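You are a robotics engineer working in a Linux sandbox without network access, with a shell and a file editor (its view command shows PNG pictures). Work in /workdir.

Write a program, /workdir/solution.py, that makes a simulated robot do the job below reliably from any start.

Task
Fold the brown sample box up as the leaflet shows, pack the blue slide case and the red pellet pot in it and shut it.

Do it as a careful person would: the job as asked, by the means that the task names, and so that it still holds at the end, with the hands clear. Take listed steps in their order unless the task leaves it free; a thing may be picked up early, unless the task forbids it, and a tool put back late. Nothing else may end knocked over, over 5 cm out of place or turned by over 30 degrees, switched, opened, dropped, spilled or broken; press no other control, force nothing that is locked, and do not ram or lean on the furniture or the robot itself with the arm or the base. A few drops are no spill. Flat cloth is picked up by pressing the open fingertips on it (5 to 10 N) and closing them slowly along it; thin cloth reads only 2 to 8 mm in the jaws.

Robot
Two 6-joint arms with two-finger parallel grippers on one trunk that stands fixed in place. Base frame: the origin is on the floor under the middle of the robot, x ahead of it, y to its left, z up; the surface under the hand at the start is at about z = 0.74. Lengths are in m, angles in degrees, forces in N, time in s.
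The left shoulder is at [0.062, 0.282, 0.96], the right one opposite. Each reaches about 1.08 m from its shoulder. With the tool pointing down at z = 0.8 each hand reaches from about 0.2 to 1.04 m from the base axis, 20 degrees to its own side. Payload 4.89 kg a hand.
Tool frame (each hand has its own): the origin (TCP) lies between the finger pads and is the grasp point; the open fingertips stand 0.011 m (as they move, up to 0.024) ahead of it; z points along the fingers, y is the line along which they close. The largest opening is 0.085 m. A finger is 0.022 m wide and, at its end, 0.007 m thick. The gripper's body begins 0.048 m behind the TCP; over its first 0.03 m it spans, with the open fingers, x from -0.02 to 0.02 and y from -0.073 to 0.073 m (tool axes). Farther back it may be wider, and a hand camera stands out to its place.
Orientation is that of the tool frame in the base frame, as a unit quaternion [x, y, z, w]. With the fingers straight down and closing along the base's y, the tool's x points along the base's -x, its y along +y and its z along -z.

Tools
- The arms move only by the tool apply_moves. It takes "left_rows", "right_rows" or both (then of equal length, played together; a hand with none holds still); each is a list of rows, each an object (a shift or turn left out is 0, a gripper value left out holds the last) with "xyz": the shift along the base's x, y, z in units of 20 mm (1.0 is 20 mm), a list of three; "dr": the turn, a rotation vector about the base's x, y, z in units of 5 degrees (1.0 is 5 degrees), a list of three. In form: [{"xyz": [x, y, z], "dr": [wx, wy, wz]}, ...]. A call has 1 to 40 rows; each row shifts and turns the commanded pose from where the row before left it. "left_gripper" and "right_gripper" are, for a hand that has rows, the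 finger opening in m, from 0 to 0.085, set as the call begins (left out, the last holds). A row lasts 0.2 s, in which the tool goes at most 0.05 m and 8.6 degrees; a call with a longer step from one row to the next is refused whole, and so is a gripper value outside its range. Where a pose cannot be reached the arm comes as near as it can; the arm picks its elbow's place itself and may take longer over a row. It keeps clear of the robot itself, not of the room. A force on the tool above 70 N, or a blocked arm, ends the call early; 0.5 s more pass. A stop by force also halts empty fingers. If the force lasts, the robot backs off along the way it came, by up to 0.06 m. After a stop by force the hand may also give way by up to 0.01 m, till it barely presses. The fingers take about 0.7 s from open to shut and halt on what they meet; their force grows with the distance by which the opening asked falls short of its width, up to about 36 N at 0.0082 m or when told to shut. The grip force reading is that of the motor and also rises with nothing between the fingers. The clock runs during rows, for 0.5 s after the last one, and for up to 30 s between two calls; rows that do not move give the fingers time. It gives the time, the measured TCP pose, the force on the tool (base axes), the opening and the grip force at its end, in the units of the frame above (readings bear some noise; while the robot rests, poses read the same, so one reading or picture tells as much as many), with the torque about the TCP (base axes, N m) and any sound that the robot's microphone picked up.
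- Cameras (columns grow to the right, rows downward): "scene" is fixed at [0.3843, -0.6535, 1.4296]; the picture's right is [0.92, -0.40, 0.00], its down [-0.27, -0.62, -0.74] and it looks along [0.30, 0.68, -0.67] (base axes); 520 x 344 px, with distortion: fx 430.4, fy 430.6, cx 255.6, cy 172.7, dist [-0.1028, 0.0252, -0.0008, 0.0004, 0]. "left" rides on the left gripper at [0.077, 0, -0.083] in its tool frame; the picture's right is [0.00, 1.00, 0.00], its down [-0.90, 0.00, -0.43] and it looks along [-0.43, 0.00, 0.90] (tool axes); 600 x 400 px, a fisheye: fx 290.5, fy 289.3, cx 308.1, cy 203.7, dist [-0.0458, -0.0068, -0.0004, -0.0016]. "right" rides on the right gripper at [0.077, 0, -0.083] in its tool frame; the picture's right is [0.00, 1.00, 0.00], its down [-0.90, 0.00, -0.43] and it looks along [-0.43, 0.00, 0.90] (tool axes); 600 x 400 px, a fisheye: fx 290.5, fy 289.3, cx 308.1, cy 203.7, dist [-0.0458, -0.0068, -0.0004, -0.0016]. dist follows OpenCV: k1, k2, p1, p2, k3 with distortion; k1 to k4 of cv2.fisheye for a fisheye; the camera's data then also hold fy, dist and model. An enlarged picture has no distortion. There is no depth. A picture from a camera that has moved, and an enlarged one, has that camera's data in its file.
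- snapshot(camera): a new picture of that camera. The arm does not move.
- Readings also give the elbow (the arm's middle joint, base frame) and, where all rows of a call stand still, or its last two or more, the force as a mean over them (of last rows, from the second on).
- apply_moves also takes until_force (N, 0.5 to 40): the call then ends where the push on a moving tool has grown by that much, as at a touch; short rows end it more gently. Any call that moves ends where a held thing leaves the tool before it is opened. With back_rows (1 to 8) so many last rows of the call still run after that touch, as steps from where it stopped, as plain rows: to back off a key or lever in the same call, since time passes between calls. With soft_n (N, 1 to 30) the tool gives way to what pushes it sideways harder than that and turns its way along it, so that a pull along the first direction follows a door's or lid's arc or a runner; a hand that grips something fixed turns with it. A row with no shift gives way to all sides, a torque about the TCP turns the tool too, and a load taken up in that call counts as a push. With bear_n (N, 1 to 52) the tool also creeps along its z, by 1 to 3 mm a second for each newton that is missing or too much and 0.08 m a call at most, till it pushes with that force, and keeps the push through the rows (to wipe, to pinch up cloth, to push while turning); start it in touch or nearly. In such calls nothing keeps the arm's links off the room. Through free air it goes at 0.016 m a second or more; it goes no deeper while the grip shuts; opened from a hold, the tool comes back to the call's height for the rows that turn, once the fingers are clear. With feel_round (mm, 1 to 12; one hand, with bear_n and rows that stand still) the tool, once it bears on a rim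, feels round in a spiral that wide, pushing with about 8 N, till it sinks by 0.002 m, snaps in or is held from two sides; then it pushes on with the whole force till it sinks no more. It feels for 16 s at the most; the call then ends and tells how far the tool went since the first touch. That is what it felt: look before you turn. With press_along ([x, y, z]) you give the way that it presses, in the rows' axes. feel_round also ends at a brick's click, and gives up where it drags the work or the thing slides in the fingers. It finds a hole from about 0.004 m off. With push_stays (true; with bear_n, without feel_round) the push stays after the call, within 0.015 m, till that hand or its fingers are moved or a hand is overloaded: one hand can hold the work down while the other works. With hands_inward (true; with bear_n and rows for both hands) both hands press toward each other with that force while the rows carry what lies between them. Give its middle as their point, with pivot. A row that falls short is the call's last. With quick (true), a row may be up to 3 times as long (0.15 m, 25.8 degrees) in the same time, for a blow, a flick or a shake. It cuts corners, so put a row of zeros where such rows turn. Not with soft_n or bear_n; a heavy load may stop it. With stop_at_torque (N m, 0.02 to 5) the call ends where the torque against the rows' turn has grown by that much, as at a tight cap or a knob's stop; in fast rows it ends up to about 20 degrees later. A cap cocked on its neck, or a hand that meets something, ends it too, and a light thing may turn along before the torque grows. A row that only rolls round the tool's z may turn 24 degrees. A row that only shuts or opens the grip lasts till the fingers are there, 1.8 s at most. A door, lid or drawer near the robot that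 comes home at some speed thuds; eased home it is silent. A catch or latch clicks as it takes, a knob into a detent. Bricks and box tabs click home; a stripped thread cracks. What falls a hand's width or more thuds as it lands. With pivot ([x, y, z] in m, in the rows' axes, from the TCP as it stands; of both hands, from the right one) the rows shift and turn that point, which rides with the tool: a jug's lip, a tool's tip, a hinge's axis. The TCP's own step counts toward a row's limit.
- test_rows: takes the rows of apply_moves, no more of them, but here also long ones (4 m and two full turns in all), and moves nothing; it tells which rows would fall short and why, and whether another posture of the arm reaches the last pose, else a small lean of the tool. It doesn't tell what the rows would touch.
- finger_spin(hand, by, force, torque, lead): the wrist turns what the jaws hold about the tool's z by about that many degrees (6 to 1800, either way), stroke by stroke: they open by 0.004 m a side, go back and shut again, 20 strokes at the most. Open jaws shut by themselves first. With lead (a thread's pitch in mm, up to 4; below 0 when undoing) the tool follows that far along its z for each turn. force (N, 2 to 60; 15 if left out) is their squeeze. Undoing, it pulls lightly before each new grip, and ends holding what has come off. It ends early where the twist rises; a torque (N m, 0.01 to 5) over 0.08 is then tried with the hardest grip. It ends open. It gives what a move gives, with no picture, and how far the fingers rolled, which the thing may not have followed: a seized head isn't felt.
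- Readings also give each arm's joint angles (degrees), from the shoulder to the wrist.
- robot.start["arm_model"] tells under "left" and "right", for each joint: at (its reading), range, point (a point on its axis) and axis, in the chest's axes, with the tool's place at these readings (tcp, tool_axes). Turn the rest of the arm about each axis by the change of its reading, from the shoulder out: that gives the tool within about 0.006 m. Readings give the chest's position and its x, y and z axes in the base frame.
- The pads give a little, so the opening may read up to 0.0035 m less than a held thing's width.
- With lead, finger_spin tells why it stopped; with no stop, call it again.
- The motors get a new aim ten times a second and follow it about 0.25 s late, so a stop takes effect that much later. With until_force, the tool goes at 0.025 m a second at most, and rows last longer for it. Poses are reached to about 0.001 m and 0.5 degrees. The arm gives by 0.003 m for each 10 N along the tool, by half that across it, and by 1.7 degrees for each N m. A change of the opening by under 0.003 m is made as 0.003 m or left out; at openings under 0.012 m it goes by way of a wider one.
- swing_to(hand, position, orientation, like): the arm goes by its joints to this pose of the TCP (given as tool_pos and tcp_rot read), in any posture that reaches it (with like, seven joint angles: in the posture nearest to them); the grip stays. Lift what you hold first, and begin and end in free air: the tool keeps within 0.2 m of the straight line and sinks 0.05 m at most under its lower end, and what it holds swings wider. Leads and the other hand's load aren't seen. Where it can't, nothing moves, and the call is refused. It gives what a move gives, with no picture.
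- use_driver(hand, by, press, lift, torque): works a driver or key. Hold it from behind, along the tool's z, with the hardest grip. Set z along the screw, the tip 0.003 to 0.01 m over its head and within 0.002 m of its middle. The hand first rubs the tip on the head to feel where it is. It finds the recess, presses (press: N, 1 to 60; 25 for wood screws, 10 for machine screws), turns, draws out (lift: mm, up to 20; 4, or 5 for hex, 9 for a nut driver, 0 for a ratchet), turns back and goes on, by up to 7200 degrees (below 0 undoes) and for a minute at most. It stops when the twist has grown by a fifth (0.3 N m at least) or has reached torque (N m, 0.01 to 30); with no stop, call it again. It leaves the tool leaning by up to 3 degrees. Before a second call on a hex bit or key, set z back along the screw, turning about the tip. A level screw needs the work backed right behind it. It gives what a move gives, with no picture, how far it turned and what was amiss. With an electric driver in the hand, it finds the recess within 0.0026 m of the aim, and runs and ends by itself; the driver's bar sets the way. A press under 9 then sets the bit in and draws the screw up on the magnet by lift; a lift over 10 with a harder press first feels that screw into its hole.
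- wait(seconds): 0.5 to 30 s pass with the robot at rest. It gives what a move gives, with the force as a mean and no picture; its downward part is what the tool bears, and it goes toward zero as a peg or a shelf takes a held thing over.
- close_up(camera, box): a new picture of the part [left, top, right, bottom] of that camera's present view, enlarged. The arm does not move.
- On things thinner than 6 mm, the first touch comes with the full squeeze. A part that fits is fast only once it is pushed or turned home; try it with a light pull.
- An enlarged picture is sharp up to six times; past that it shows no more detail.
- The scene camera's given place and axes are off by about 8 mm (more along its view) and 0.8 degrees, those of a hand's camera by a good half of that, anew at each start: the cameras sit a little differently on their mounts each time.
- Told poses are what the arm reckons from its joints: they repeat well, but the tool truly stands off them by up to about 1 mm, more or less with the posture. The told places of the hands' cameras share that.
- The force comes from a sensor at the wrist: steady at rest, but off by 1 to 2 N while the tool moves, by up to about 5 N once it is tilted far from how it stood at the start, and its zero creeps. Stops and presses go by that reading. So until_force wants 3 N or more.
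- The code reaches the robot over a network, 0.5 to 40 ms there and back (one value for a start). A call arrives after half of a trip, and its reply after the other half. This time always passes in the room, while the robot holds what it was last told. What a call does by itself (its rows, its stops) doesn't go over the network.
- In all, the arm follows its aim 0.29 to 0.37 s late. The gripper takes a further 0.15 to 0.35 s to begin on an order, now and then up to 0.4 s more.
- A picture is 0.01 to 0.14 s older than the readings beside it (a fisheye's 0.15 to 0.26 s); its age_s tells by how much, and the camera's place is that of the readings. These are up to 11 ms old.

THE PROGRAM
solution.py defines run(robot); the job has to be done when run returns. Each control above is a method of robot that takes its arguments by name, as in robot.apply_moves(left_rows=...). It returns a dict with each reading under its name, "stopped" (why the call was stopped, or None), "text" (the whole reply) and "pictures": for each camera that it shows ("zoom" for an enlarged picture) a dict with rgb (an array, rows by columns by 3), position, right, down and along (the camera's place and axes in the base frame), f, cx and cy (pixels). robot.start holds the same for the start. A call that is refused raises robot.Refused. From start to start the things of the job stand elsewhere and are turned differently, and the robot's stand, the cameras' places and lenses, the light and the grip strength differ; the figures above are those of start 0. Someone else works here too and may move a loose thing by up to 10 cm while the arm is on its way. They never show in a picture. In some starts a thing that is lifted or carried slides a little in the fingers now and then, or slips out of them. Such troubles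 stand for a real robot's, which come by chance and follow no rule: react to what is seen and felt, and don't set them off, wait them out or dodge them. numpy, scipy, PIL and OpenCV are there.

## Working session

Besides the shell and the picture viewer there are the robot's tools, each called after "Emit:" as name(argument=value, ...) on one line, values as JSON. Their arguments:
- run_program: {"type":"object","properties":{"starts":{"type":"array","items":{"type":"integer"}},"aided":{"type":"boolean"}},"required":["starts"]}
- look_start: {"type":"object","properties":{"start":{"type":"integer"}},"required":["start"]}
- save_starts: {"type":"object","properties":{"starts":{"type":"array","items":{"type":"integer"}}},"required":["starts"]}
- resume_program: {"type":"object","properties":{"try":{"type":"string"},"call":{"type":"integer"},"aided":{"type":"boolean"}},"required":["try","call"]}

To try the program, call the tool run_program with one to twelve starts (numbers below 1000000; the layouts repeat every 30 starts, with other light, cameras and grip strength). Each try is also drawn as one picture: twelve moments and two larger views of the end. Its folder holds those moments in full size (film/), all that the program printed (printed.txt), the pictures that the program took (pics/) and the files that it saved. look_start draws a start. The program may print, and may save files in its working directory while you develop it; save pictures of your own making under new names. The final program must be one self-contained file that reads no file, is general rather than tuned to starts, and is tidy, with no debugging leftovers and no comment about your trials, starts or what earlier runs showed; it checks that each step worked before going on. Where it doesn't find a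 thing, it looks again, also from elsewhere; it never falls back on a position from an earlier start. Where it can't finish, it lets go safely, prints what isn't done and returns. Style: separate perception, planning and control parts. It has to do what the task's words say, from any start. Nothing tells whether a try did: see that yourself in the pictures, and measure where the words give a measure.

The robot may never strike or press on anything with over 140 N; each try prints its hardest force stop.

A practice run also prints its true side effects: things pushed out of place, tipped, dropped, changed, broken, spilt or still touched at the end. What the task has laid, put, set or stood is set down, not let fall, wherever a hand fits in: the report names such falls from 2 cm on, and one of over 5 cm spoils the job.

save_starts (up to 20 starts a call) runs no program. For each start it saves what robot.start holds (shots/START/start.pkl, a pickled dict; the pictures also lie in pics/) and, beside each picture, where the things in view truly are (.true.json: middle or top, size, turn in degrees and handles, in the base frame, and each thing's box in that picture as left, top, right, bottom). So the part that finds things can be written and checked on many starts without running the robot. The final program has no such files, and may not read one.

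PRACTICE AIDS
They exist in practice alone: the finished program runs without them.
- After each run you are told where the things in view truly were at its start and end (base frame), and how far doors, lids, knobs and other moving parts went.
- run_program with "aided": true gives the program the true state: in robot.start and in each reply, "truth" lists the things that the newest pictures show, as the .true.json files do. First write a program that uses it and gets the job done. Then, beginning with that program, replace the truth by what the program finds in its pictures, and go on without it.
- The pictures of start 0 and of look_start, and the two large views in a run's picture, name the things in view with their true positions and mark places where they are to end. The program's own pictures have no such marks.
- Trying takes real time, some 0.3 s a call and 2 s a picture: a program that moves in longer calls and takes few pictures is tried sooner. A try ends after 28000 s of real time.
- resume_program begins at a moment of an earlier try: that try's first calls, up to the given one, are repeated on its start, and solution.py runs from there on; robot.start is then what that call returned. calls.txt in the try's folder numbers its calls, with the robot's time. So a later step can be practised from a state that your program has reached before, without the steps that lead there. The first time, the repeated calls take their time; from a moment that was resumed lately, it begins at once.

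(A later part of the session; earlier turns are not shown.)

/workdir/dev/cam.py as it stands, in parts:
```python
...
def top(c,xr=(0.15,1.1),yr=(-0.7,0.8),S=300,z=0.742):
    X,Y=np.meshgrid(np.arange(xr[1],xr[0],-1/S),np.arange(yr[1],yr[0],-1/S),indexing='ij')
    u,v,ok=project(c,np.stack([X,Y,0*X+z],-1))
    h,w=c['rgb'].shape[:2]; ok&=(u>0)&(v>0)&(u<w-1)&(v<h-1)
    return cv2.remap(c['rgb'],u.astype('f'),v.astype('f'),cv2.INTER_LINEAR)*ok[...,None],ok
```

```bash
cd /workdir; cat dev/geo.py; cat dev/e6.py; cat dev/e7.py; cat dev/mk.sh dev/mont.py dev/cam.py
```

```text
"""offline clearance checker, mm, box frame"""
import numpy as np, cv2, sys
from scipy.spatial import cKDTree
sys.path.insert(0,'/workdir/dev')
from lib1 import *
def rect(x0,x1,y0,y1): return [(x0,y0),(x1,y0),(x1,y1),(x0,y1)]
def mir(p): return [(-x,y) for x,y in p]
WING=[(87,114.5),(97,117),(107,124),(115,135),(120,150),(120,211),(87,224)]
BE=[(94.5,63.2),(131,63.2),(131,92),(121,111.5),(94.5,111.5)]; FE=[(94.5,-63.2),(131,-63.2),(131,-96),(121,-116),(94.5,-116)]
# name: parent, polygon, hinge point, axis
P={'base':(None,rect(-91.5,91.5,-66.5,66.5),None,None),
'RS':('base',rect(91.5,133,-63.5,63.5),(91.5,0),-Y),'LS':('base',rect(-133,-91.5,-63.5,63.5),(-91.5,0),Y),
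'RBE':('RS',BE,(0,63.2),X),'LBE':('LS',mir(BE),(0,63.2),X),'RFE':('RS',FE,(0,-63.2),-X),'LFE':('LS',mir(FE),(0,-63.2),-X),
'FW':('base',rect(-93,93,-107.5,-66.5),(0,-66.5),-X),'WT':('FW',rect(-90,90,-114.4,-107.5),(0,-107.5),-X),
'IW':('WT',[(-89.5,-114.4),(89.5,-114.4),(86,-153.5),(68,-153.5),(68,-156.5),(33,-156.5),(33,-153.5),(-33,-153.5),(-33,-156.5),(-68,-156.5),(-68,-153.5),(-86,-153.5)],(0,-114.4),-X),
'BW':('base',rect(-91.5,91.5,66.5,107.8),(0,66.5),X),'LID':('BW',rect(-88,88,107.8,230.6),(0,107.8),X),
'RW':('LID',WING,(87,0),-Y),'LW':('LID',mir(WING),(-87,0),Y),'FLAP':('LID',[(-82,230.6),(82,230.6),(70,263.5),(-70,263.5)],(0,230.6),X)}
def T(name,ang):
    par,_,h,ax=P[name]
    if par is None: return ang.get('T',(np.eye(3),np.zeros(3)))
    R0,t0=T(par,ang); c=V(*h,1.5); R=Rot.from_rotvec(ax*np.radians(ang.get(name,0))).as_matrix()
    return R0@R,R0@(c-R@c)+t0
_pts={}
def panelpts(name,ang):
    if name not in _pts:
        poly=np.array(P[name][1],np.float32); lo,hi=poly.min(0),poly.max(0)
        g=np.array([(x,y) for x in np.arange(lo[0],hi[0]+1,2.) for y in np.arange(lo[1],hi[1]+1,2.) if cv2.pointPolygonTest(poly,(x,y),False)>=0])
        e=np.vstack([np.linspace(a,b,int(np.linalg.norm(a-b))+2) for a,b in zip(poly,np.roll(poly,-1,0))]); g=np.vstack([g,e])
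        _pts[name]=np.c_[g,np.full(len(g),1.5)]
    R,t=T(name,ang); return _pts[name]@R.T+t
def bx(x,y,z,s=2.5):
    a=[np.linspace(*r,max(2,int(abs(r[1]-r[0])/s)+1)) for r in (x,y,z)]; g=np.stack(np.meshgrid(*a,indexing='ij'),-1)
    m=np.ones(g.shape[:3],bool); m[1:-1,1:-1,1:-1]=0; return g[m]
def link(a,b,r,xw):
    a,b=V(*a),V(*b); L=np.linalg.norm(b-a); d=(b-a)/L; g=bx((-xw,xw),(-r,r),(-r*.7,L+r*.7))
    return np.c_[g[:,0],a[0]+g[:,2]*d[0]+g[:,1]*d[1],a[1]+g[:,2]*d[1]-g[:,1]*d[0]]
def cyl(r,z0,z1): return np.array([(q*np.cos(t),q*np.sin(t),z) for z in np.arange(z0,z1+1,4.) for t in np.arange(0,6.28,4/r) for q in ([r] if z<z1-4 else np.arange(r,0,-4))])
def gripper(w):
    w=w*1e3; t=reach(w/1e3)*1e3; h=w/2; q=np.radians(45.8*(1-w/85)); G={}
    drv=(30.6+31.5*np.cos(q)+3.8*np.sin(q),54.9+31.5*np.sin(q)-3.8*np.cos(q)-138.4)
    for s,n in ((1,'+'),(-1,'-')):
        m=V(1,s,1)
        G['pad'+n]=bx((-11,11),(h,h+6.5),(t-37.5,t),1.5)*m; G['holder'+n]=bx((-11,11),(h+6.5,h+13),(t-45,t-6.7),2)*m
        G['knuckle'+n]=np.vstack([link((h+7.5,t-44.5),(h+25.5,t-51),6,13.5),link((h+25.5,t-51),drv,6,13.5),link((h+7.5,t-44.5),(13.2,-77.5),5,19.5),link(drv,(30.6,-83.5),6,13.5)])*m
    G['body']=np.vstack([cyl(40,-150,-78),bx((-20,20),(-30,30),(-78,-63))]); G['extra']=bx((-59,-37),(-20,20),(-122,-85),4); G['cam']=np.vstack([bx((60,94),(-16,16),(-114,-80),4),bx((37,70),(-8,8),(-115,-100),4)]); G['wrist']=cyl(45,-290,-150)
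    return G
def place(pose,w): return {k:v@pose[1].T+pose[0]*1e3 for k,v in gripper(w).items()}
def check(ang,hands,lim=8,draw=None,quiet=False):
    "hands: {name:(pose,w)}"
    B={k:panelpts(k,ang) for k in P}; tr={k:cKDTree(v) for k,v in B.items()}; H={n:place(*h) for n,h in hands.items()}; o=[]
    for n,G in H.items():
        for g,p in G.items():
            for k,t in tr.items():
                d=t.query(p,distance_upper_bound=lim+1.5)[0].min()-1.5
                if d<lim: o.append('%s.%s-%s %.0f'%(n,g,k,d))
            if p[:,2].min()<lim: o.append('%s.%s-table %.0f'%(n,g,p[:,2].min()))
    if len(H)==2:
        (n,a),(m,b)=H.items()
        for g,p in a.items():
            t=cKDTree(p)
            for k,q in b.items():
                d=t.query(q,distance_upper_bound=25)[0].min()
                if d<25: o.append('%s.%s~%s.%s %.0f'%(n,g,m,k,d))
    if not quiet: print('; '.join(o))
    if draw is not None:
        ims=[]
        for ax,rng in (((1,2),(-250,350,-10,330)),((0,2),(-250,250,-10,330))):
            im=np.full((rng[3]-rng[2],rng[1]-rng[0],3),255,np.uint8); im[rng[3]]=0
            for pts,c in [(np.vstack(list(G.values())),c) for G,c in zip(H.values(),((200,120,60),(60,60,200)))]+[(np.vstack(list(B.values())),(30,110,160))]:
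                u=(pts[:,ax[0]]-rng[0]).astype(int); v=(rng[3]-pts[:,ax[1]]).astype(int); k=(u>=0)&(u<im.shape[1])&(v>=0)&(v<im.shape[0]); im[v[k],u[k]]=c
            ims.append(im)
        draw.append(np.hstack(ims))
    return o
def save(d,cols=1):
    while len(d)%cols: d.append(0*d[0])
    cv2.imwrite('/workdir/tmp/a.png',np.vstack([np.hstack(d[i:i+cols]) for i in range(0,len(d),cols)]))
TRAY=dict(LS=89,RS=89,LFE=90,RFE=90,LBE=88,RBE=88,FW=90,WT=85,IW=95)
def run(robot):
    A=Dev(robot); box1(A,0.4735,0.1385); x0=0.02; w=0.05; cam=X
    h=Hinge(V(x0,-0.0665,0.0015),-Y,Z,0.087)
    Q=lambda a,r,psi: h.pad(pol(x0+0.015,-60,44,r,a),psi,w,cam)
    A.one('right',[Q(a,32,p) for a,p in ((90,70),(70,78),(50,86),(32,94),(16,100))],step=0.008); A.rep('over'); A.ang('right')
    g=A.aim('left')
    A.one('left',[g]*2+[(g[0]+Z*0.005,g[1])]*2,0.04); A.one('left',(g[0]+Z*0.09,g[1]),free=True); A.rep('released'); A.ang('right')
    P,w=straddle(-0.045,(-72,27),(-31,50),-X)
    A.one('left',[(P[0]+Z*0.05,P[1]),(P[0]+Z*0.008,P[1])],w,free=True); A.one('left',P,step=0.005); A.rep('straddle'); A.ang('left')
    p,R=A.aim('right'); A.one('right',[(p+Z*0.01,R),(p+Z*0.03+X*0.05,R)],free=True); A.rep('r off'); A.ang('left')
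    gripside(A,'right',0.0,z=0.012); A.ang('left')
    for a,b in (((-70,24),(-30,43)),((-69,22),(-31,33)),((-68,21),(-34,24)),((-68,18),(-42,18)),((-68,16),(-50,16))):
        P,w=straddle(-0.045,a,b,-X); A.one('left',[P]*2,w,step=0.005); A.rep('press'); A.ang('left')
    P,w=straddle(-0.045,(-68,16),(-58,16),-X); A.one('left',[P]*3,0.0,step=0.005); A.rep('pinch'); print(A.r['text'][-300:]); A.ang('left')
    A.go(left=[A.aim('left')]*3,right=[A.aim('right')]*3,grip={'left':0.04,'right':0.04}); A.ang('left')
    A.go(**{h:(A.aim(h)[0]+Z*0.1,A.aim(h)[1]) for h in HANDS},free=True); A.ang('left')
def run(robot):
    A=Dev(robot); box1(A,0.466,0.172,-111.9); w=0.05
    h=Hinge(V(0.015,0.0665,0.0015),Y,Z,0.1641)
    P=lambda r,t: h.pad(h.at(r,t),max(65,t-15),w,X)
    A.one('right',[P(r/1e3,t) for r,t in ((148,75),(148,60),(148,45),(150,33),(185,31),(225,40))],step=0.03)
    F=lambda z,a: tip(YZ(-0.048,-63,z),frame(lean(-X,a),-X))
    A.go(left=[F(20,0)]*5,right=[A.aim('right')]*5,grip={'left':0.03,'right':0}); A.one('left',[F(30,20),F(27,42)]+[F(27,42)]*2,free=True); A.one('left',[F(27,42)]*4,0); A.rep('front')
    C=lambda y0,z0,r,a,psi: ctip(pol(0.02,y0,z0,r,a),psi,X)
    A.one('right',[C(66.5,1.5,195,32,115),C(66.5,1.5,190,24,125),C(66.5,1.5,150,27,135),C(66.5,1.5,140,40,130),C(66.5,1.5,140,55,115),C(66.5,1.5,140,75,110),C(66.5,43,100,90,100),C(66.5,43,100,110,90)],step=0.02); A.rep('110'); A.ang('left')
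    for As in ((125,135),(145,),(155,)):
        A.one('right',[C(66.5,45,100,a,90) for a in As],step=0.01); A.rep(str(As)); A.ang('left')
#!/bin/bash
cd /workdir/dev; cat "$@" > ../solution.py
import sys,glob,cv2,numpy as np
# usage: mont.py rundir pattern [cols] [scale] [from] [to]
d=sys.argv[1]; pat=sys.argv[2]; cols=int(sys.argv[3]) if len(sys.argv)>3 else 3; sc=float(sys.argv[4]) if len(sys.argv)>4 else 1
if not d.startswith('runs'): d=sorted(glob.glob('/workdir/runs/%s*'%d))[-1] if d!='last' else sorted(glob.glob('/workdir/runs/*'))[-1]
fs=sorted(glob.glob(f'{d}/pics/*{pat}*.png')) or sorted(glob.glob(f'{d}/*{pat}*.png'))
if len(sys.argv)>5: fs=fs[int(sys.argv[5]):int(sys.argv[6]) if len(sys.argv)>6 else None]
ims=[]
for f in fs:
    i=cv2.imread(f); i=cv2.resize(i,(int(520*sc),int(347*sc)),interpolation=cv2.INTER_AREA if sc<1 else cv2.INTER_CUBIC); cv2.putText(i,f.split('/')[-1][:-4],(3,14),0,0.5,(0,255,255),1); ims.append(i)
while len(ims)%cols: ims.append(0*ims[0])
cv2.imwrite('/workdir/tmp/a.png',np.vstack([np.hstack(ims[i:i+cols]) for i in range(0,len(ims),cols)])); print(d,len(fs))
import numpy as np, cv2, json, pickle
def project(c,P):
    d=np.asarray(P,float)-np.array(c['position'])
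    x=d@np.array(c['right']);y=d@np.array(c['down']);z=d@np.array(c['along'])
    m=c.get('model'); fy=c.get('fy',c['f'])
    if m=='fisheye':
        r=np.hypot(x,y)+1e-12; t=np.arctan2(r,z); k=c['dist']; t2=t*t
        s=t*(1+t2*(k[0]+t2*(k[1]+t2*(k[2]+t2*k[3]))))/r; ok=t<1.1
        a,b=x*s,y*s
    else:
        ok=z>0.01; z=np.where(ok,z,1); a,b=x/z,y/z
        if m=='radial':
            k1,k2,p1,p2,k3=c['dist']; r2=a*a+b*b; g=1+r2*(k1+r2*(k2+r2*k3)); ok&=r2<1
            a,b=a*g+2*p1*a*b+p2*(r2+2*a*a),b*g+p1*(r2+2*b*b)+2*p2*a*b
    return c['cx']+c['f']*a,c['cy']+fy*b,ok
def top(c,xr=(0.15,1.1),yr=(-0.7,0.8),S=300,z=0.742):
    X,Y=np.meshgrid(np.arange(xr[1],xr[0],-1/S),np.arange(yr[1],yr[0],-1/S),indexing='ij')
    u,v,ok=project(c,np.stack([X,Y,0*X+z],-1))
    h,w=c['rgb'].shape[:2]; ok&=(u>0)&(v>0)&(u<w-1)&(v<h-1)
    return cv2.remap(c['rgb'],u.astype('f'),v.astype('f'),cv2.INTER_LINEAR)*ok[...,None],ok
```

View /workdir/start0/pics/000_scene.png

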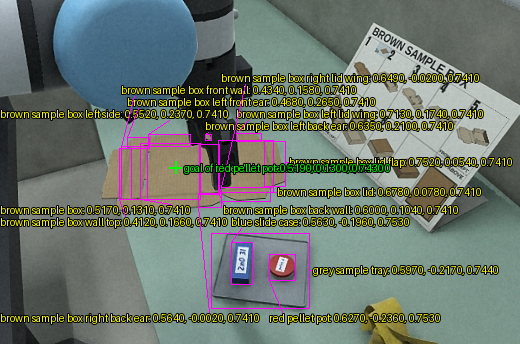

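```bash
cd /workdir; cat dev/e3.py dev/e4.py dev/e5.py; ls pics tmp; cat shots/1/pics/000_scene.true.json | head -120; ls shots/1/pics
```

```text
def run(robot):
    A=Dev(robot); A.setbox()
    for hand,top in (('left',140),('right',140)):
        o=other(hand); sx=out(hand)[0]
        h=Hinge(V(sx*0.0915,0,0.0015),sx*X,Z,0.0415)
        A.go(**{hand:h.pad(h.at(h.L+0.008,0,0.09),86,0.085,-Y),o:holdpose(o,-sx*0.05,0,0.09)},grip={hand:0.085,o:0},free=True)
        hold(A,o,-sx*0.05,0)
        foldflat(A,hand,h,-Y,top)
        if hand=='left': up(A,o)
    for sy,top in ((-1,155),(1,170)): ear(A,'right',sy,68,top)
    up(A,'left')
    A.go(left=tip(V(-0.13,0,0.1),frame(-Z,-X)),right=holdpose('right',0.05,0,0.09),free=True)
    hold(A,'right',0.05,0)
    for sy,top in ((-1,162),(1,178)): ear(A,'left',sy,68,top)
    up(A,'right')
    A.ang('scene')
def run(robot):
    A=Dev(robot); box1(A)
    for sy in (-1,1): ear(A,'right',sy,68,140)
    up(A,'left')
    A.go(left=tip(V(-0.13,0,0.1),frame(-Z,-X)),right=holdpose('right',0.05,0,0.09),free=True)
    hold(A,'right',0.05,0)
    for sy in (-1,1): ear(A,'left',sy,68,140)
    up(A,'right')
    h=Hinge(V(0.012,-0.0665,0.0015),-Y,Z,0.087)
    A.go(right=h.pad(h.at(h.L+0.008,0,0.1),86,0.085,X),left=holdpose('left',-0.055,0.025,0.09),grip={'right':0.085},free=True)
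    hold(A,'left',-0.055,0.025)
    front1(A,'right',0.012)
def run(robot):
    A=Dev(robot); box1(A,0.4735,0.1385)
    gripside(A,'left',0.01)
    front1(A,'right',0.02)
pics:

tmp:
a.png
b.png
m_left0.png
m_left1.png
m_right0.png
m_right1.png
m_scene0.png
m_scene1.png
rect.py
rect_raw.png
t.py
{"time_s": 0.0, "things": [{"name": "brown sample box", "centre": [0.472, 0.139, 0.741], "size": [0.183, 0.133, 0.003], "yaw": -105.0, "tilt": 0, "foot_top_z": [0.74, 0.743], "box": [157, 164, 234, 226]}, {"name": "blue slide case", "centre": [0.569, -0.28, 0.753], "size": [0.084, 0.032, 0.018], "yaw": -143.0, "tilt": 0, "foot_top_z": [0.744, 0.762], "box": [331, 145, 359, 175]}, {"name": "brown sample box inside", "top": [0.473, 0.139, 0.743], "size": [0.156, 0.096], "yaw": -105.0}, {"name": "red pellet pot", "centre": [0.528, -0.217, 0.753], "size": [0.049, 0.049, 0.018], "yaw": -157.0, "tilt": 0, "foot_top_z": [0.744, 0.762], "box": [315, 165, 332, 182]}, {"name": "grey sample tray", "centre": [0.548, -0.247, 0.744], "size": [0.15, 0.17, 0.008], "yaw": -147.0, "tilt": 0, "foot_top_z": [0.74, 0.748], "box": [295, 133, 371, 205]}, {"name": "brown sample box left back ear", "centre": [0.584, 0.225, 0.741], "handles": [[0.599, 0.212, 0.741]], "moves": "turns", "axis": [-0.26, -0.97, 0.0], "pivot": [0.562, 0.231, 0.741], "now": 0.0, "shut_open": [90.0, 0.0], "box": [160, 146, 176, 164]}, {"name": "brown sample box left side", "centre": [0.501, 0.247, 0.741], "moves": "turns", "axis": [0.97, -0.26, 0.0], "pivot": [0.495, 0.227, 0.741], "now": 0.0, "shut_open": [90.0, 0.0], "box": [144, 161, 172, 207]}, {"name": "brown sample box left lid wing", "centre": [0.664, 0.193, 0.741], "handles": [[0.675, 0.2, 0.741]], "moves": "turns", "axis": [0.97, -0.26, 0.0], "pivot": [0.658, 0.179, 0.741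], "now": 0.0, "shut_open": [90.0, 0.0], "box": [173, 114, 190, 149]}, {"name": "yellow lens cloth", "centre": [0.63, -0.482, 0.762], "corners": [[0.619, -0.614, 0.741], [0.675, -0.596, 0.753], [0.653, -0.395, 0.785], [0.596, -0.401, 0.741]], "top_z": 0.802, "own_corners": [[0.596, -0.401, 0.741], [0.587, -0.474, 0.758], [0.646, -0.615, 0.741], [0.599, -0.498, 0.768]], "lies_open": 0.18, "box": [380, 138, 426, 159]}, {"name": "brown sample box back wall", "centre": [0.556, 0.116, 0.741], "moves": "turns", "axis": [-0.26, -0.97, 0.0], "pivot": [0.536, 0.122, 0.741], "now": -0.0, "shut_open": [90.0, 0.0], "box": [173, 150, 238, 180]}, {"name": "brown sample box lid", "centre": [0.635, 0.095, 0.741], "moves": "turns", "axis": [-0.26, -0.97, 0.0], "pivot": [0.575, 0.111, 0.741], "now": -0.0, "shut_open": [90.0, 0.0], "box": [179, 112, 249, 166]}, {"name": "brown sample box left front ear", "centre": [0.415, 0.27, 0.741], "handles": [[0.394, 0.267, 0.741]], "moves": "turns", "axis": [0.26, 0.97, 0.0], "pivot": [0.44, 0.264, 0.741], "now": -0.0, "shut_open": [90.0, 0.0], "box": [141, 203, 157, 225]}, {"name": "brown sample box front wall", "centre": [0.387, 0.162, 0.741], "moves": "turns", "axis": [0.26, 0.97, 0.0], "pivot": [0.407, 0.156, 0.741], "now": -0.0, "shut_open": [90.0, 0.0], "box": [152, 208, 220, 242]}, {"name": "brown sample box lid flap", "centre": [0.71, 0.075, 0.741], "handles": [[0.718, 0.073, 0.741]], "moves": "turns", "axis": [-0.26, -0.97, 0.0], "pivot": [0.694, 0.079, 0.741], "now": 0.0, "shut_open": [90.0, 0.0], "box": [194, 104, 247, 127]}, {"name": "brown sample box wall top", "centre": [0.364, 0.168, 0.741], "moves": "turns", "axis": [0.26, 0.97, 0.0], "pivot": [0.368, 0.167, 0.741], "now": -0.0, "shut_open": [90.0, 0.0], "box": [153, 223, 215, 243]},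 {"name": "brown sample box right back ear", "centre": [0.526, 0.009, 0.741], "handles": [[0.544, 0.008, 0.741]], "moves": "turns", "axis": [-0.26, -0.97, 0.0], "pivot": [0.503, 0.014, 0.741], "now": 0.0, "shut_open": [90.0, 0.0], "box": [235, 166, 249, 184]}]}000_left.json
000_left.png
000_left.true.json
000_right.json
000_right.png
000_right.true.json
000_scene.json
000_scene.png
000_scene.true.json
```

```bash
cd /workdir; ls runs/002_start1/pics runs/003_start1/pics | head -40; cat runs/028_start1/printed.txt | tail -30; cat runs/026_start1/calls.txt | tail -15
```

```text
runs/002_start1/pics:
000_left.json
000_left.png
000_right.json
000_right.png
000_scene.json
000_scene.png
001_zoom.json
001_zoom.png
002_zoom.json
002_zoom.png
003_zoom.json
003_zoom.png
004_zoom.json
004_zoom.png
005_zoom.json
005_zoom.png
006_zoom.json
006_zoom.png
007_zoom.json
007_zoom.png
008_zoom.json
008_zoom.png

runs/003_start1/pics:
000_left.json
000_left.png
000_right.json
000_right.png
000_scene.json
000_scene.png
014_zoom.json
014_zoom.png
018_scene.json
018_scene.png
020_scene.json
020_scene.png
022_scene.json
022_scene.png
024_scene.json
front l tip[-47.5 -63.2  27. ] F[-3.1  0.2 -1.2] w9.7 r tip[ 14.9 214.2 154.3] F[-0.9  0.5  1.8] w0.0
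110 l tip[-47.4 -63.3  26.9] F[-2.6  0.3 -1.3] w9.7 r tip[ 19.8  31.9 137.1] F[-0.2  0.9 -0.2] w0.0
      BW 86.3 FW 90.0 IW 98.6 LBE 89.2 LFE 89.6 LW 82.8 LS 89.1 LID 29.9 FLAP 73.2 RFE 89.6 RW 84.5 WT 82.0 (array([-6.,  1.,  2.]), -112.0, 1)
(125, 135) l tip[-49.3 -66.1  26.3] F[-16.3 -10.4  -3.5] w12.7 r tip[ 21.6   2.1 129.4] F[16.2 15.  29.8] w0.0
      BW 78.9 FW 90.6 IW 89.4 LBE 88.6 LFE 90.0 LW 62.5 LS 89.1 LID 48.9 FLAP 73.2 RFE 90.0 RW 84.5 WT 91.3 (array([-2., -5.,  7.]), -117.0, 5)
(145,) l tip[-49.4 -64.2  26.9] F[-17.8  -4.6  -6.4] w15.3 r tip[ 21.9 -10.  121.2] F[19.5 12.9 42.2] w0.0
      BW 76.7 FW 90.2 IW 86.2 LBE 88.5 LFE 89.7 LW 46.8 LS 89.4 LID 58.2 FLAP 73.2 RFE 89.7 RW 84.5 WT 94.5 (array([ 1., -4., 11.]), -119.0, 8)
   stopped: stopped in row 2 (right hand): the force on the tool passed its limit at 78 N (the readings are from after the stop); the commanded pose is now the measured one
(155,) l tip[-49.7 -66.8  25.8] F[-4.5 -7.3 -0.4] w14.4 r tip[ 19.8  -8.9 121.8] F[0.8 6.3 3. ] w4.8
      BW 77.8 FW 90.1 IW 86.7 LBE 88.5 LFE 89.6 LW 49.5 LS 89.4 LID 55.8 FLAP 73.2 RFE 89.6 RW 84.5 WT 94.0 (array([-2., -6.,  8.]), -118.0, 6)
203 274.6 s snapshot
204 275.7 s apply_moves
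205 280.1 s apply_moves
206 280.1 s snapshot
207 282.9 s apply_moves
208 282.9 s snapshot
209 285.4 s apply_moves
210 286.6 s apply_moves
211 286.6 s snapshot
212 286.6 s snapshot
213 286.6 s snapshot
214 290.1 s apply_moves
215 291.5 s apply_moves
216 294.5 s apply_moves
217 294.5 s snapshot
```

View /workdir/tmp/rect_raw.png

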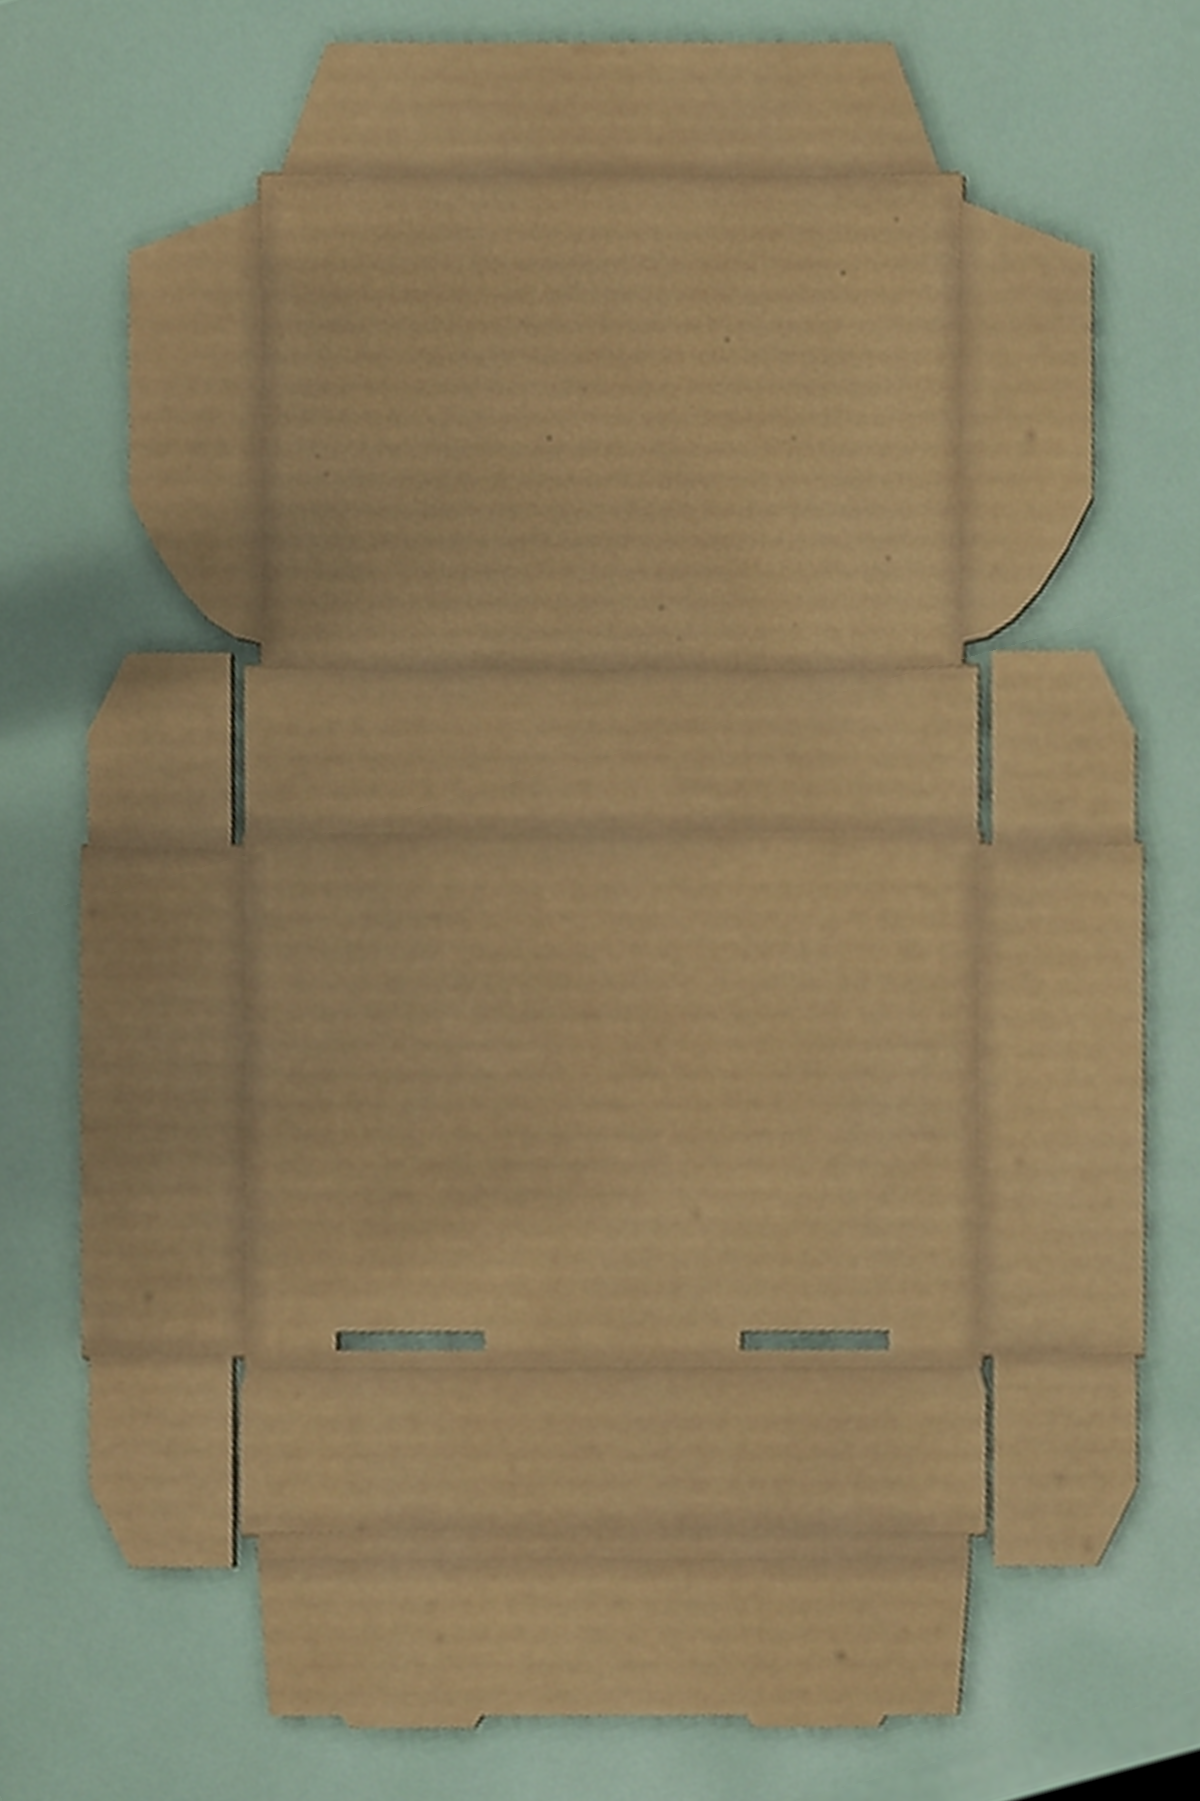

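```bash
cd /workdir; python3 dev/mont.py runs/002_start1 zoom 3 1
```

```text
runs/002_start1 8
```

View /workdir/tmp/a.png

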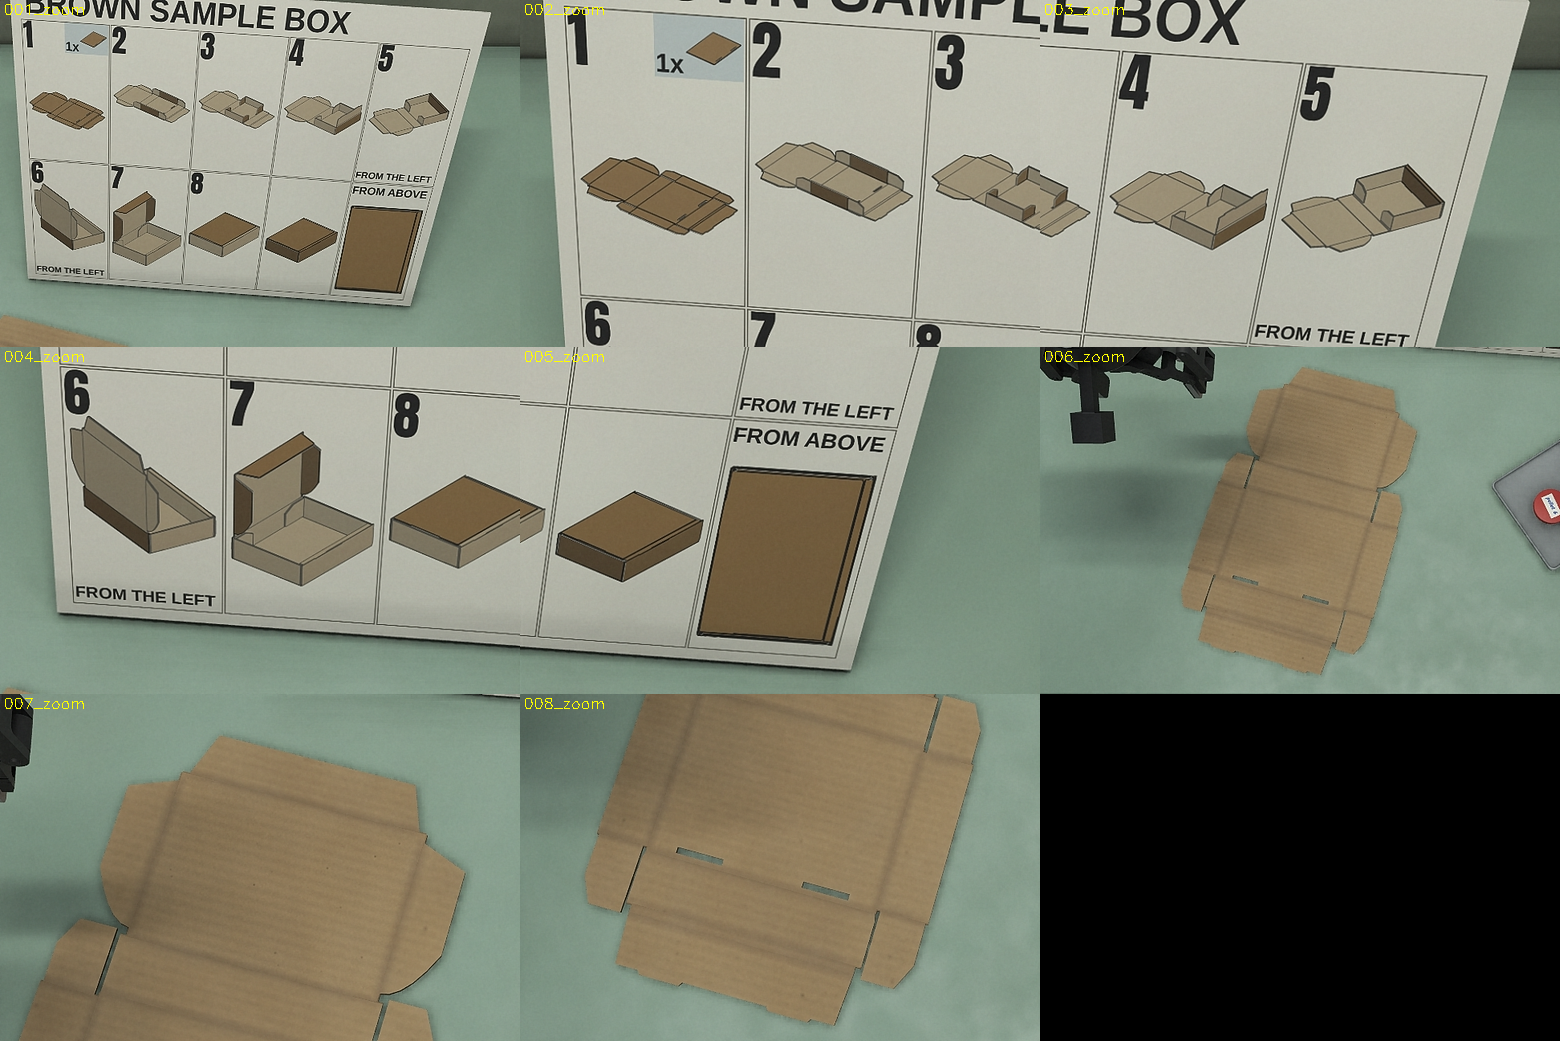

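```bash
cd /workdir; python3 -c "
import pickle,pprint
for n in (0,1,7):
    s=pickle.load(open(f'shots/{n}/start.pkl','rb'))
    if n==0: pprint.pprint(s['arm_model'],width=200); print([k for k in s])
    print(s['chest_position'] if 'chest_position' in s else [ (k,s[k]) for k in s if 'chest' in k], s['left_tool_pos'], s['right_tool_pos'])
"; ls runs/028_start1; cat runs/028_start1/*.txt | head -5
```

```text
{'left': {'at': [-0.68, 23.71, 0.0, 82.97, 106.53, 89.92, -0.7],
          'axis': [[0.0, 0.0, -1.0], [-0.0118, 0.9999, 0.0], [0.0, 0.0, 0.0], [-0.0118, 0.9999, 0.0], [0.0118, -0.9999, 0.0], [0.9999, 0.0118, -0.0026], [0.0025, 0.0014, 1.0]],
          'point': [[0.06, 0.42, 0.0], [0.0616, 0.282, 0.0], [0.0616, 0.282, 0.0], [0.231, 0.415, 0.3891], [0.6064, 0.4195, 0.2766], [0.6079, 0.2925, 0.2766], [0.7077, 0.2935, 0.1764]],
          'range': [[-170.0, 170.0], [-95.0, 112.0], [0.0, 0.0], [2.0, 164.0], [-66.0, 273.0], [-170.0, 170.0], [-175.0, 175.0]],
          'slides': [False, False, False, False, False, False, False],
          'tcp': [0.7073, 0.2933, 0.0343],
          'tool_axes': [[-1.0, 0.0004, 0.0025], [0.0004, 1.0, -0.0014], [-0.0025, -0.0014, -1.0]]},
 'right': {'at': [4.26, -4.78, 0.0, 103.9, 99.17, 89.96, 4.28],
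           'axis': [[0.0, 0.0, 1.0], [-0.0744, 0.9972, 0.0], [0.0, 0.0, 0.0], [-0.0744, 0.9972, 0.0], [0.0744, -0.9972, 0.0], [-0.9972, -0.0744, -0.001], [0.0009, 0.0007, -1.0]],
           'point': [[0.06, -0.42, 0.0], [0.0497, -0.2824, 0.0], [0.0497, -0.2824, 0.0], [0.0241, -0.4157, 0.4235], [0.4101, -0.3869, 0.3614], [0.4007, -0.2602, 0.3614], [0.5005, -0.2527, 0.2615]],
           'range': [[-170.0, 170.0], [-95.0, 112.0], [0.0, 0.0], [2.0, 164.0], [-66.0, 273.0], [-170.0, 170.0], [-175.0, 175.0]],
           'slides': [False, False, False, False, False, False, False],
           'tcp': [0.5006, -0.2526, 0.1194],
           'tool_axes': [[-1.0, 0.0002, -0.0009], [0.0002, 1.0, 0.0007], [0.0009, 0.0007, -1.0]]}}
['stopped', 'text', 'time_s', 'left_tool_pos', 'left_tcp_rot', 'left_wrist_force', 'left_ft_torque', 'left_gripper_width', 'left_gripper_force', 'left_joint angles', 'left_elbow', 'right_tool_pos', 'right_tcp_rot', 'right_wrist_force', 'right_ft_torque', 'right_gripper_width', 'right_gripper_force', 'right_joint angles', 'right_elbow', 'chest position', 'chest axes', 'pictures', 'arm_model']
[('chest position', [-0.0, -0.0, 0.96]), ('chest axes', [[1.0, -0.0004, 0.0], [0.0004, 1.0, 0.0], [0.0, 0.0, 1.0]])] [0.7075, 0.2929, 0.9942] [0.5004, -0.2528, 1.0795]
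[('chest position', [0.0001, 0.0, 0.96]), ('chest axes', [[1.0, 0.0, 0.0], [0.0, 1.0, 0.0], [0.0, 0.0, 1.0]])] [0.5691, 0.2296, 1.0722] [0.5155, -0.295, 1.0289]
[('chest position', [0.0002, -0.0001, 0.9599]), ('chest axes', [[1.0, -0.0004, 0.0], [0.0004, 1.0, 0.0], [0.0, 0.0, 1.0]])] [0.6933, 0.2638, 0.9948] [0.7176, -0.355, 0.9868]
calls.txt
film
film.png
pics
printed.txt
solution.py
1 2.8 s apply_moves
2 4.0 s apply_moves
3 5.7 s apply_moves
4 7.0 s apply_moves
5 8.0 s apply_moves
```

```bash
cd /workdir; cat > tmp/lay.py <<'E'
import json,glob,numpy as np,cv2,sys,pickle
sys.path.insert(0,'dev')
from cam import *
ims=[]
for n in range(20):
    s=pickle.load(open(f'shots/{n}/start.pkl','rb'))
    acc=None
    for k in ('scene','right','left'):
        im,ok=top(s['pictures'][k],xr=(0.2,1.05),yr=(-0.45,0.8),S=300)
        if acc is None: acc=im.copy()
        else:
            m=ok&((im.max(2)>50)|(acc.max(2)==0)); acc[m]=im[m]
    acc=np.ascontiguousarray(acc[...,::-1]); 
    for y in (0,0.5): cv2.line(acc,(int((0.8-y)*300),0),(int((0.8-y)*300),300),(0,0,255),1)
    cv2.line(acc,(0,int(0.55*300)),(400,int(0.55*300)),(0,0,255),1)
    cv2.putText(acc,str(n),(3,16),0,0.6,(0,255,255),2); ims.append(acc)
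cv2.imwrite('tmp/a.png',np.vstack([np.hstack(ims[i:i+4]) for i in range(0,20,4)]))
E
python3 tmp/lay.py
```

```text
(no output)
```

View /workdir/tmp/a.png

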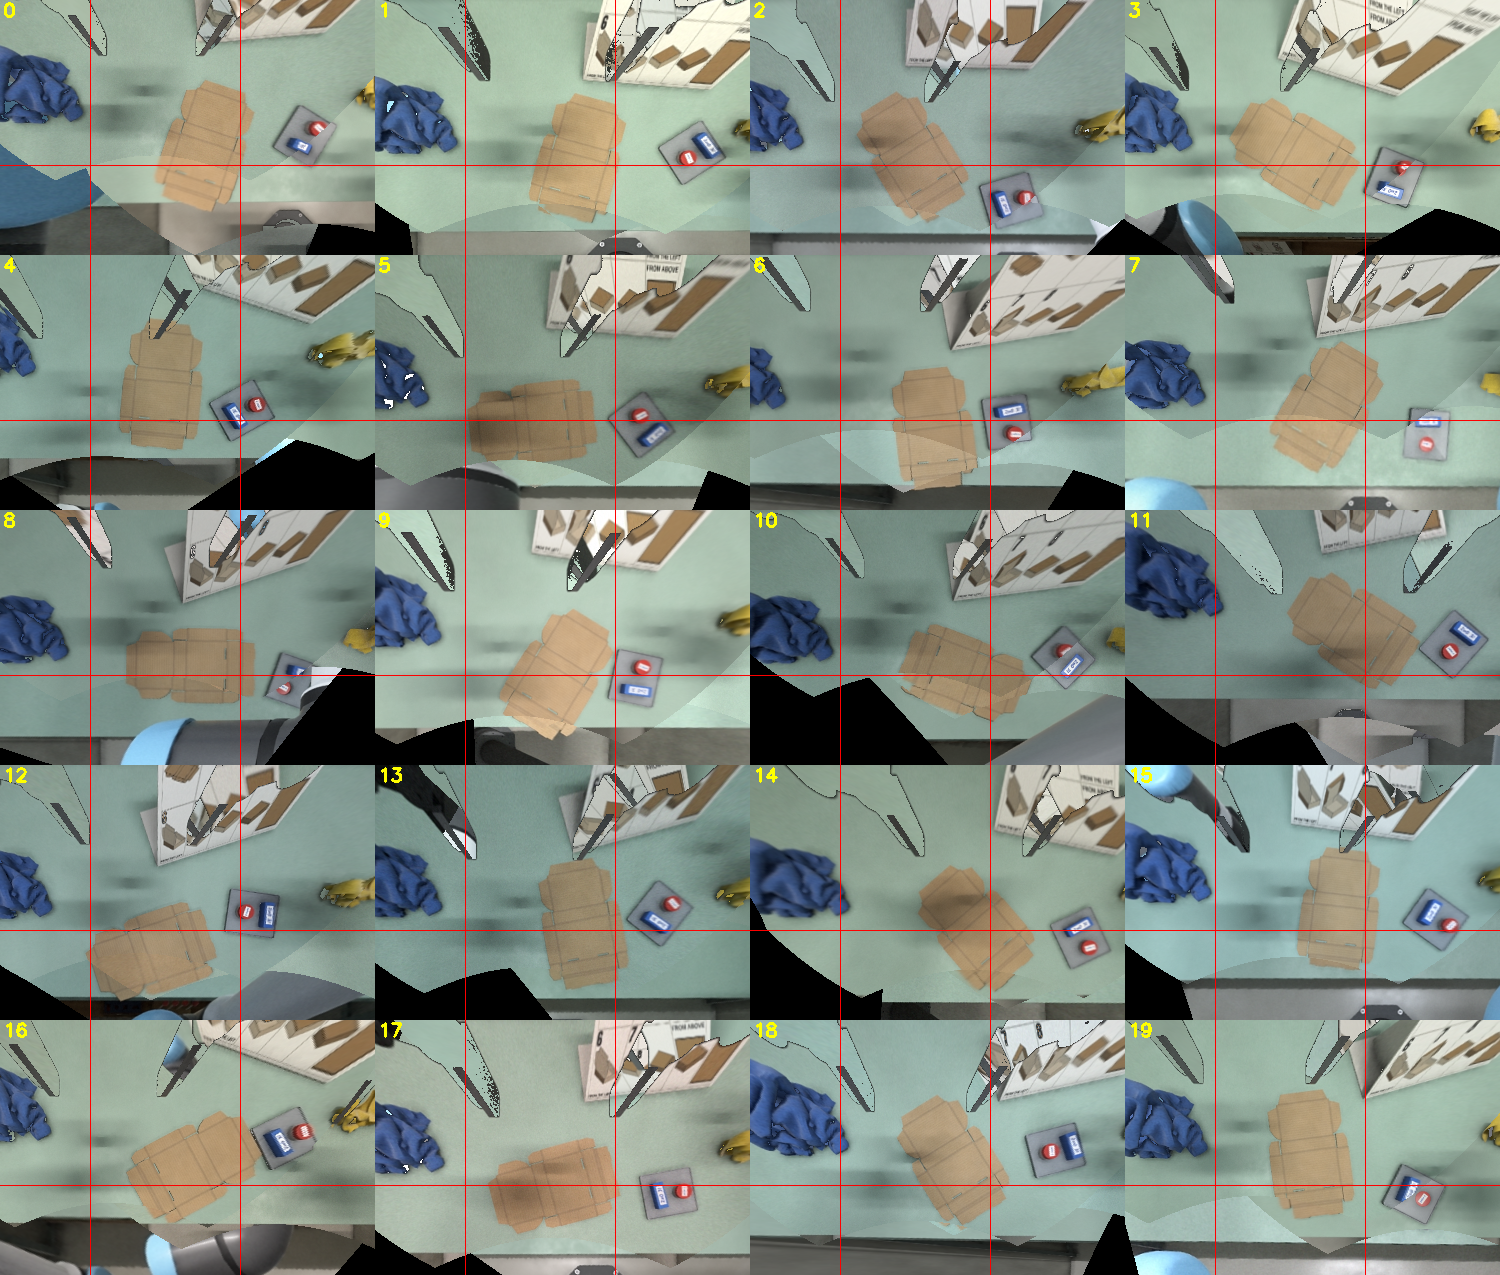

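```bash
cd /workdir; sed -n '/^def run/,$p' runs/025_start1/solution.py; sed -n '/^def run/,$p' runs/026_start1/solution.py; cat runs/025_start1/printed.txt | tail -22; cat runs/026_start1/printed.txt; sed -n '185,206p' runs/025_start1/calls.txt
```

```text
def run(robot):
    A=Dev(robot); box1(A,0.467,0.165,-110)
    A.go(**{h:(A.aim(h)[0]+Z*0.06,A.aim(h)[1]) for h in HANDS},free=True); A.fresh()
    h=Hinge(V(0.015,0.2306,0.0015),Y,Z,0.033)
    A.go(right=h.pad(h.at(h.L+0.008,0,0.1),86,0.085,X),left=holdpose('left',-0.045,0.19,0.1),grip={'right':0.085},free=True)
    hold(A,'left',-0.045,0.19,45)
    foldflat(A,'right',h,X,168,N0=19)
    up(A,'left',0.1); up(A,'right',0.05); A.fresh()
    gripside(A,'left',-0.02,z=0.012)
    g=A.aim('left'); w=0.05
    h=Hinge(V(0.015,0.0665,0.0015),Y,Z,0.1641)
    A.go(left=turned(*g,V(0,-0.0665,0),Rx(4)),right=h.pad(h.at(h.L+0.02,0,0.08),65,w,X),grip={'right':w},free=True)
    A.one('right',[h.pad(h.at(h.L+0.015,0,0.002),65,w,X),h.pad(h.at(h.L-0.002,0,0.002),65,w,X)],step=0.01); A.rep('under'); A.ang('right')
    A.one('left',(g[0]-Z*0.005,g[1]),step=0.006); A.rep('down')
def run(robot):
    A=Dev(robot); box1(A,0.4653,0.1721,-111.5); w=0.05
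    h=Hinge(V(0.015,0.0665,0.0015),Y,Z,0.1641)
    P=lambda r,t: h.pad(h.at(r,t),max(65,t-15),w,X)
    A.one('right',[P(r/1e3,t) for r,t in ((161,5),(158,10),(155,18),(152,30),(150,45),(148,60),(148,75),(148,90))],step=0.015); A.rep('up'); A.ang('right')
    A.one('right',[P(r/1e3,t) for r,t in ((148,75),(148,60),(148,45),(150,33),(185,33))],step=0.02); A.ang('right')
    g=A.aim('left'); A.one('left',[g]*2+[(g[0]+Z*0.005,g[1])]*2,0.04); A.one('left',(g[0]+Z*0.09,g[1]),free=True); A.fresh()
    F=lambda z: ctip(YZ(-0.04,-63,z),90,-X)
    A.one('left',[F(90),F(20)],0.04,free=True); A.one('left',[F(20)]*4,0); A.rep('front')
    A.one('right',[P(r/1e3,t) for r,t in ((185,30),(150,33),(148,45),(148,60),(148,75),(148,90))],step=0.02); A.rep('up'); A.ang('right')
box [0.4666 0.1646 0.74  ] -109.51497141980421
  N 10.1  N 13.1  N 13.5  N 15.2  N 15.7  lifted r tip[ 15.5 211.1  20.5] F[ 2.4 12.7  2.6] w85.5
  top r tip[ 14.1 185.3   9.8] F[-0.8  4.6  8.8] w51.2
      FW 89.3 IW 97.3 LBE 81.0 LW 82.9 LS 88.4 FLAP 144.1 RBE 80.8 RW 84.6 RS 89.4 WT 81.6 (array([-7., -3.,  2.]), -111.0, 0)
      IW 97.3 LBE 81.0 LFE 89.6 LW 82.9 LS 88.4 FLAP 74.8 RBE 80.8 RW 84.6 RS 89.4 (array([-7., -3.,  2.]), -111.0, 0)
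box [0.4653 0.1721 0.74  ] -111.46991458555166
grip l tip[-91.5 -19.7  11.6] F[-0.6 -0.8 -0.3] w2.8
under l tip[-91.9 -21.1  15. ] F[-0.4 -0.5  0. ] w2.8 r tip[ 15.9 205.9  14. ] F[-1.   1.   2.5] w50.4
      FW 89.3 IW 97.3 LBE 80.9 LW 82.9 LS 89.7 FLAP 74.8 RBE 80.8 RFE 89.5 RW 84.6 WT 81.6 (array([-1., -1.,  6.]), -112.0, 4)
down l tip[-91.9 -19.8  11.3] F[-2.2 -6.  10.8] w2.8 r tip[ 15.7 206.3  14.5] F[0.2 2.3 1.9] w50.4
up l tip[-91.5 -19.5  11.4] F[-0.4 -3.2 12.1] w3.2 r tip[ 14.8  41.8 156.5] F[0.  1.5 0.5] w50.4
      BW 65.5 FW 89.3 IW 97.3 LBE 87.7 LW 82.9 LS 89.7 LID 33.7 FLAP 74.8 RBE 87.1 RFE 89.5 RW 84.6 WT 81.6 (array([ 0., -0.,  2.]), -112.0, 0)
      BW 26.3 FW 89.3 IW 97.3 LBE 82.8 LW 82.9 LS 89.8 LID 14.6 FLAP 74.8 RBE 81.0 RFE 89.5 RW 84.5 WT 81.6 (array([-0.,  1.,  2.]), -112.0, 0)
   drift left [-0.3 -0.1 -4.9]
box [0.466 0.172 0.74 ] -111.89466776284068
front l tip[-39.6 -62.7  18.8] F[-0.2 -0.5 -0.3] w9.7 r tip[ 13.2 198.1 112.8] F[-0.2  0.9  1.1] w50.4
up l tip[-39.3 -63.   18.8] F[ 0.7 -1.1 -0.1] w9.7 r tip[ 14.7  42.2 156.2] F[-1.1  1.8  1. ] w50.4
      BW 68.6 FW 90.4 IW 98.7 LBE 87.8 LW 82.9 LS 89.5 LID 28.8 FLAP 74.8 RFE 89.8 RW 84.5 RS 88.6 WT 82.0 (array([1., 0., 3.]), -112.0, 1)
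185 251.4 s apply_moves
186 252.6 s apply_moves
187 253.8 s apply_moves
188 258.0 s apply_moves
189 258.0 s snapshot
190 260.4 s apply_moves
191 261.7 s apply_moves
192 261.7 s snapshot
193 262.9 s apply_moves
194 263.9 s apply_moves
195 263.9 s snapshot
196 263.9 s snapshot
197 263.9 s snapshot
198 267.4 s apply_moves
199 268.6 s apply_moves
200 270.2 s apply_moves
201 272.0 s apply_moves
202 274.6 s apply_moves
203 274.6 s snapshot
204 275.7 s apply_moves
```

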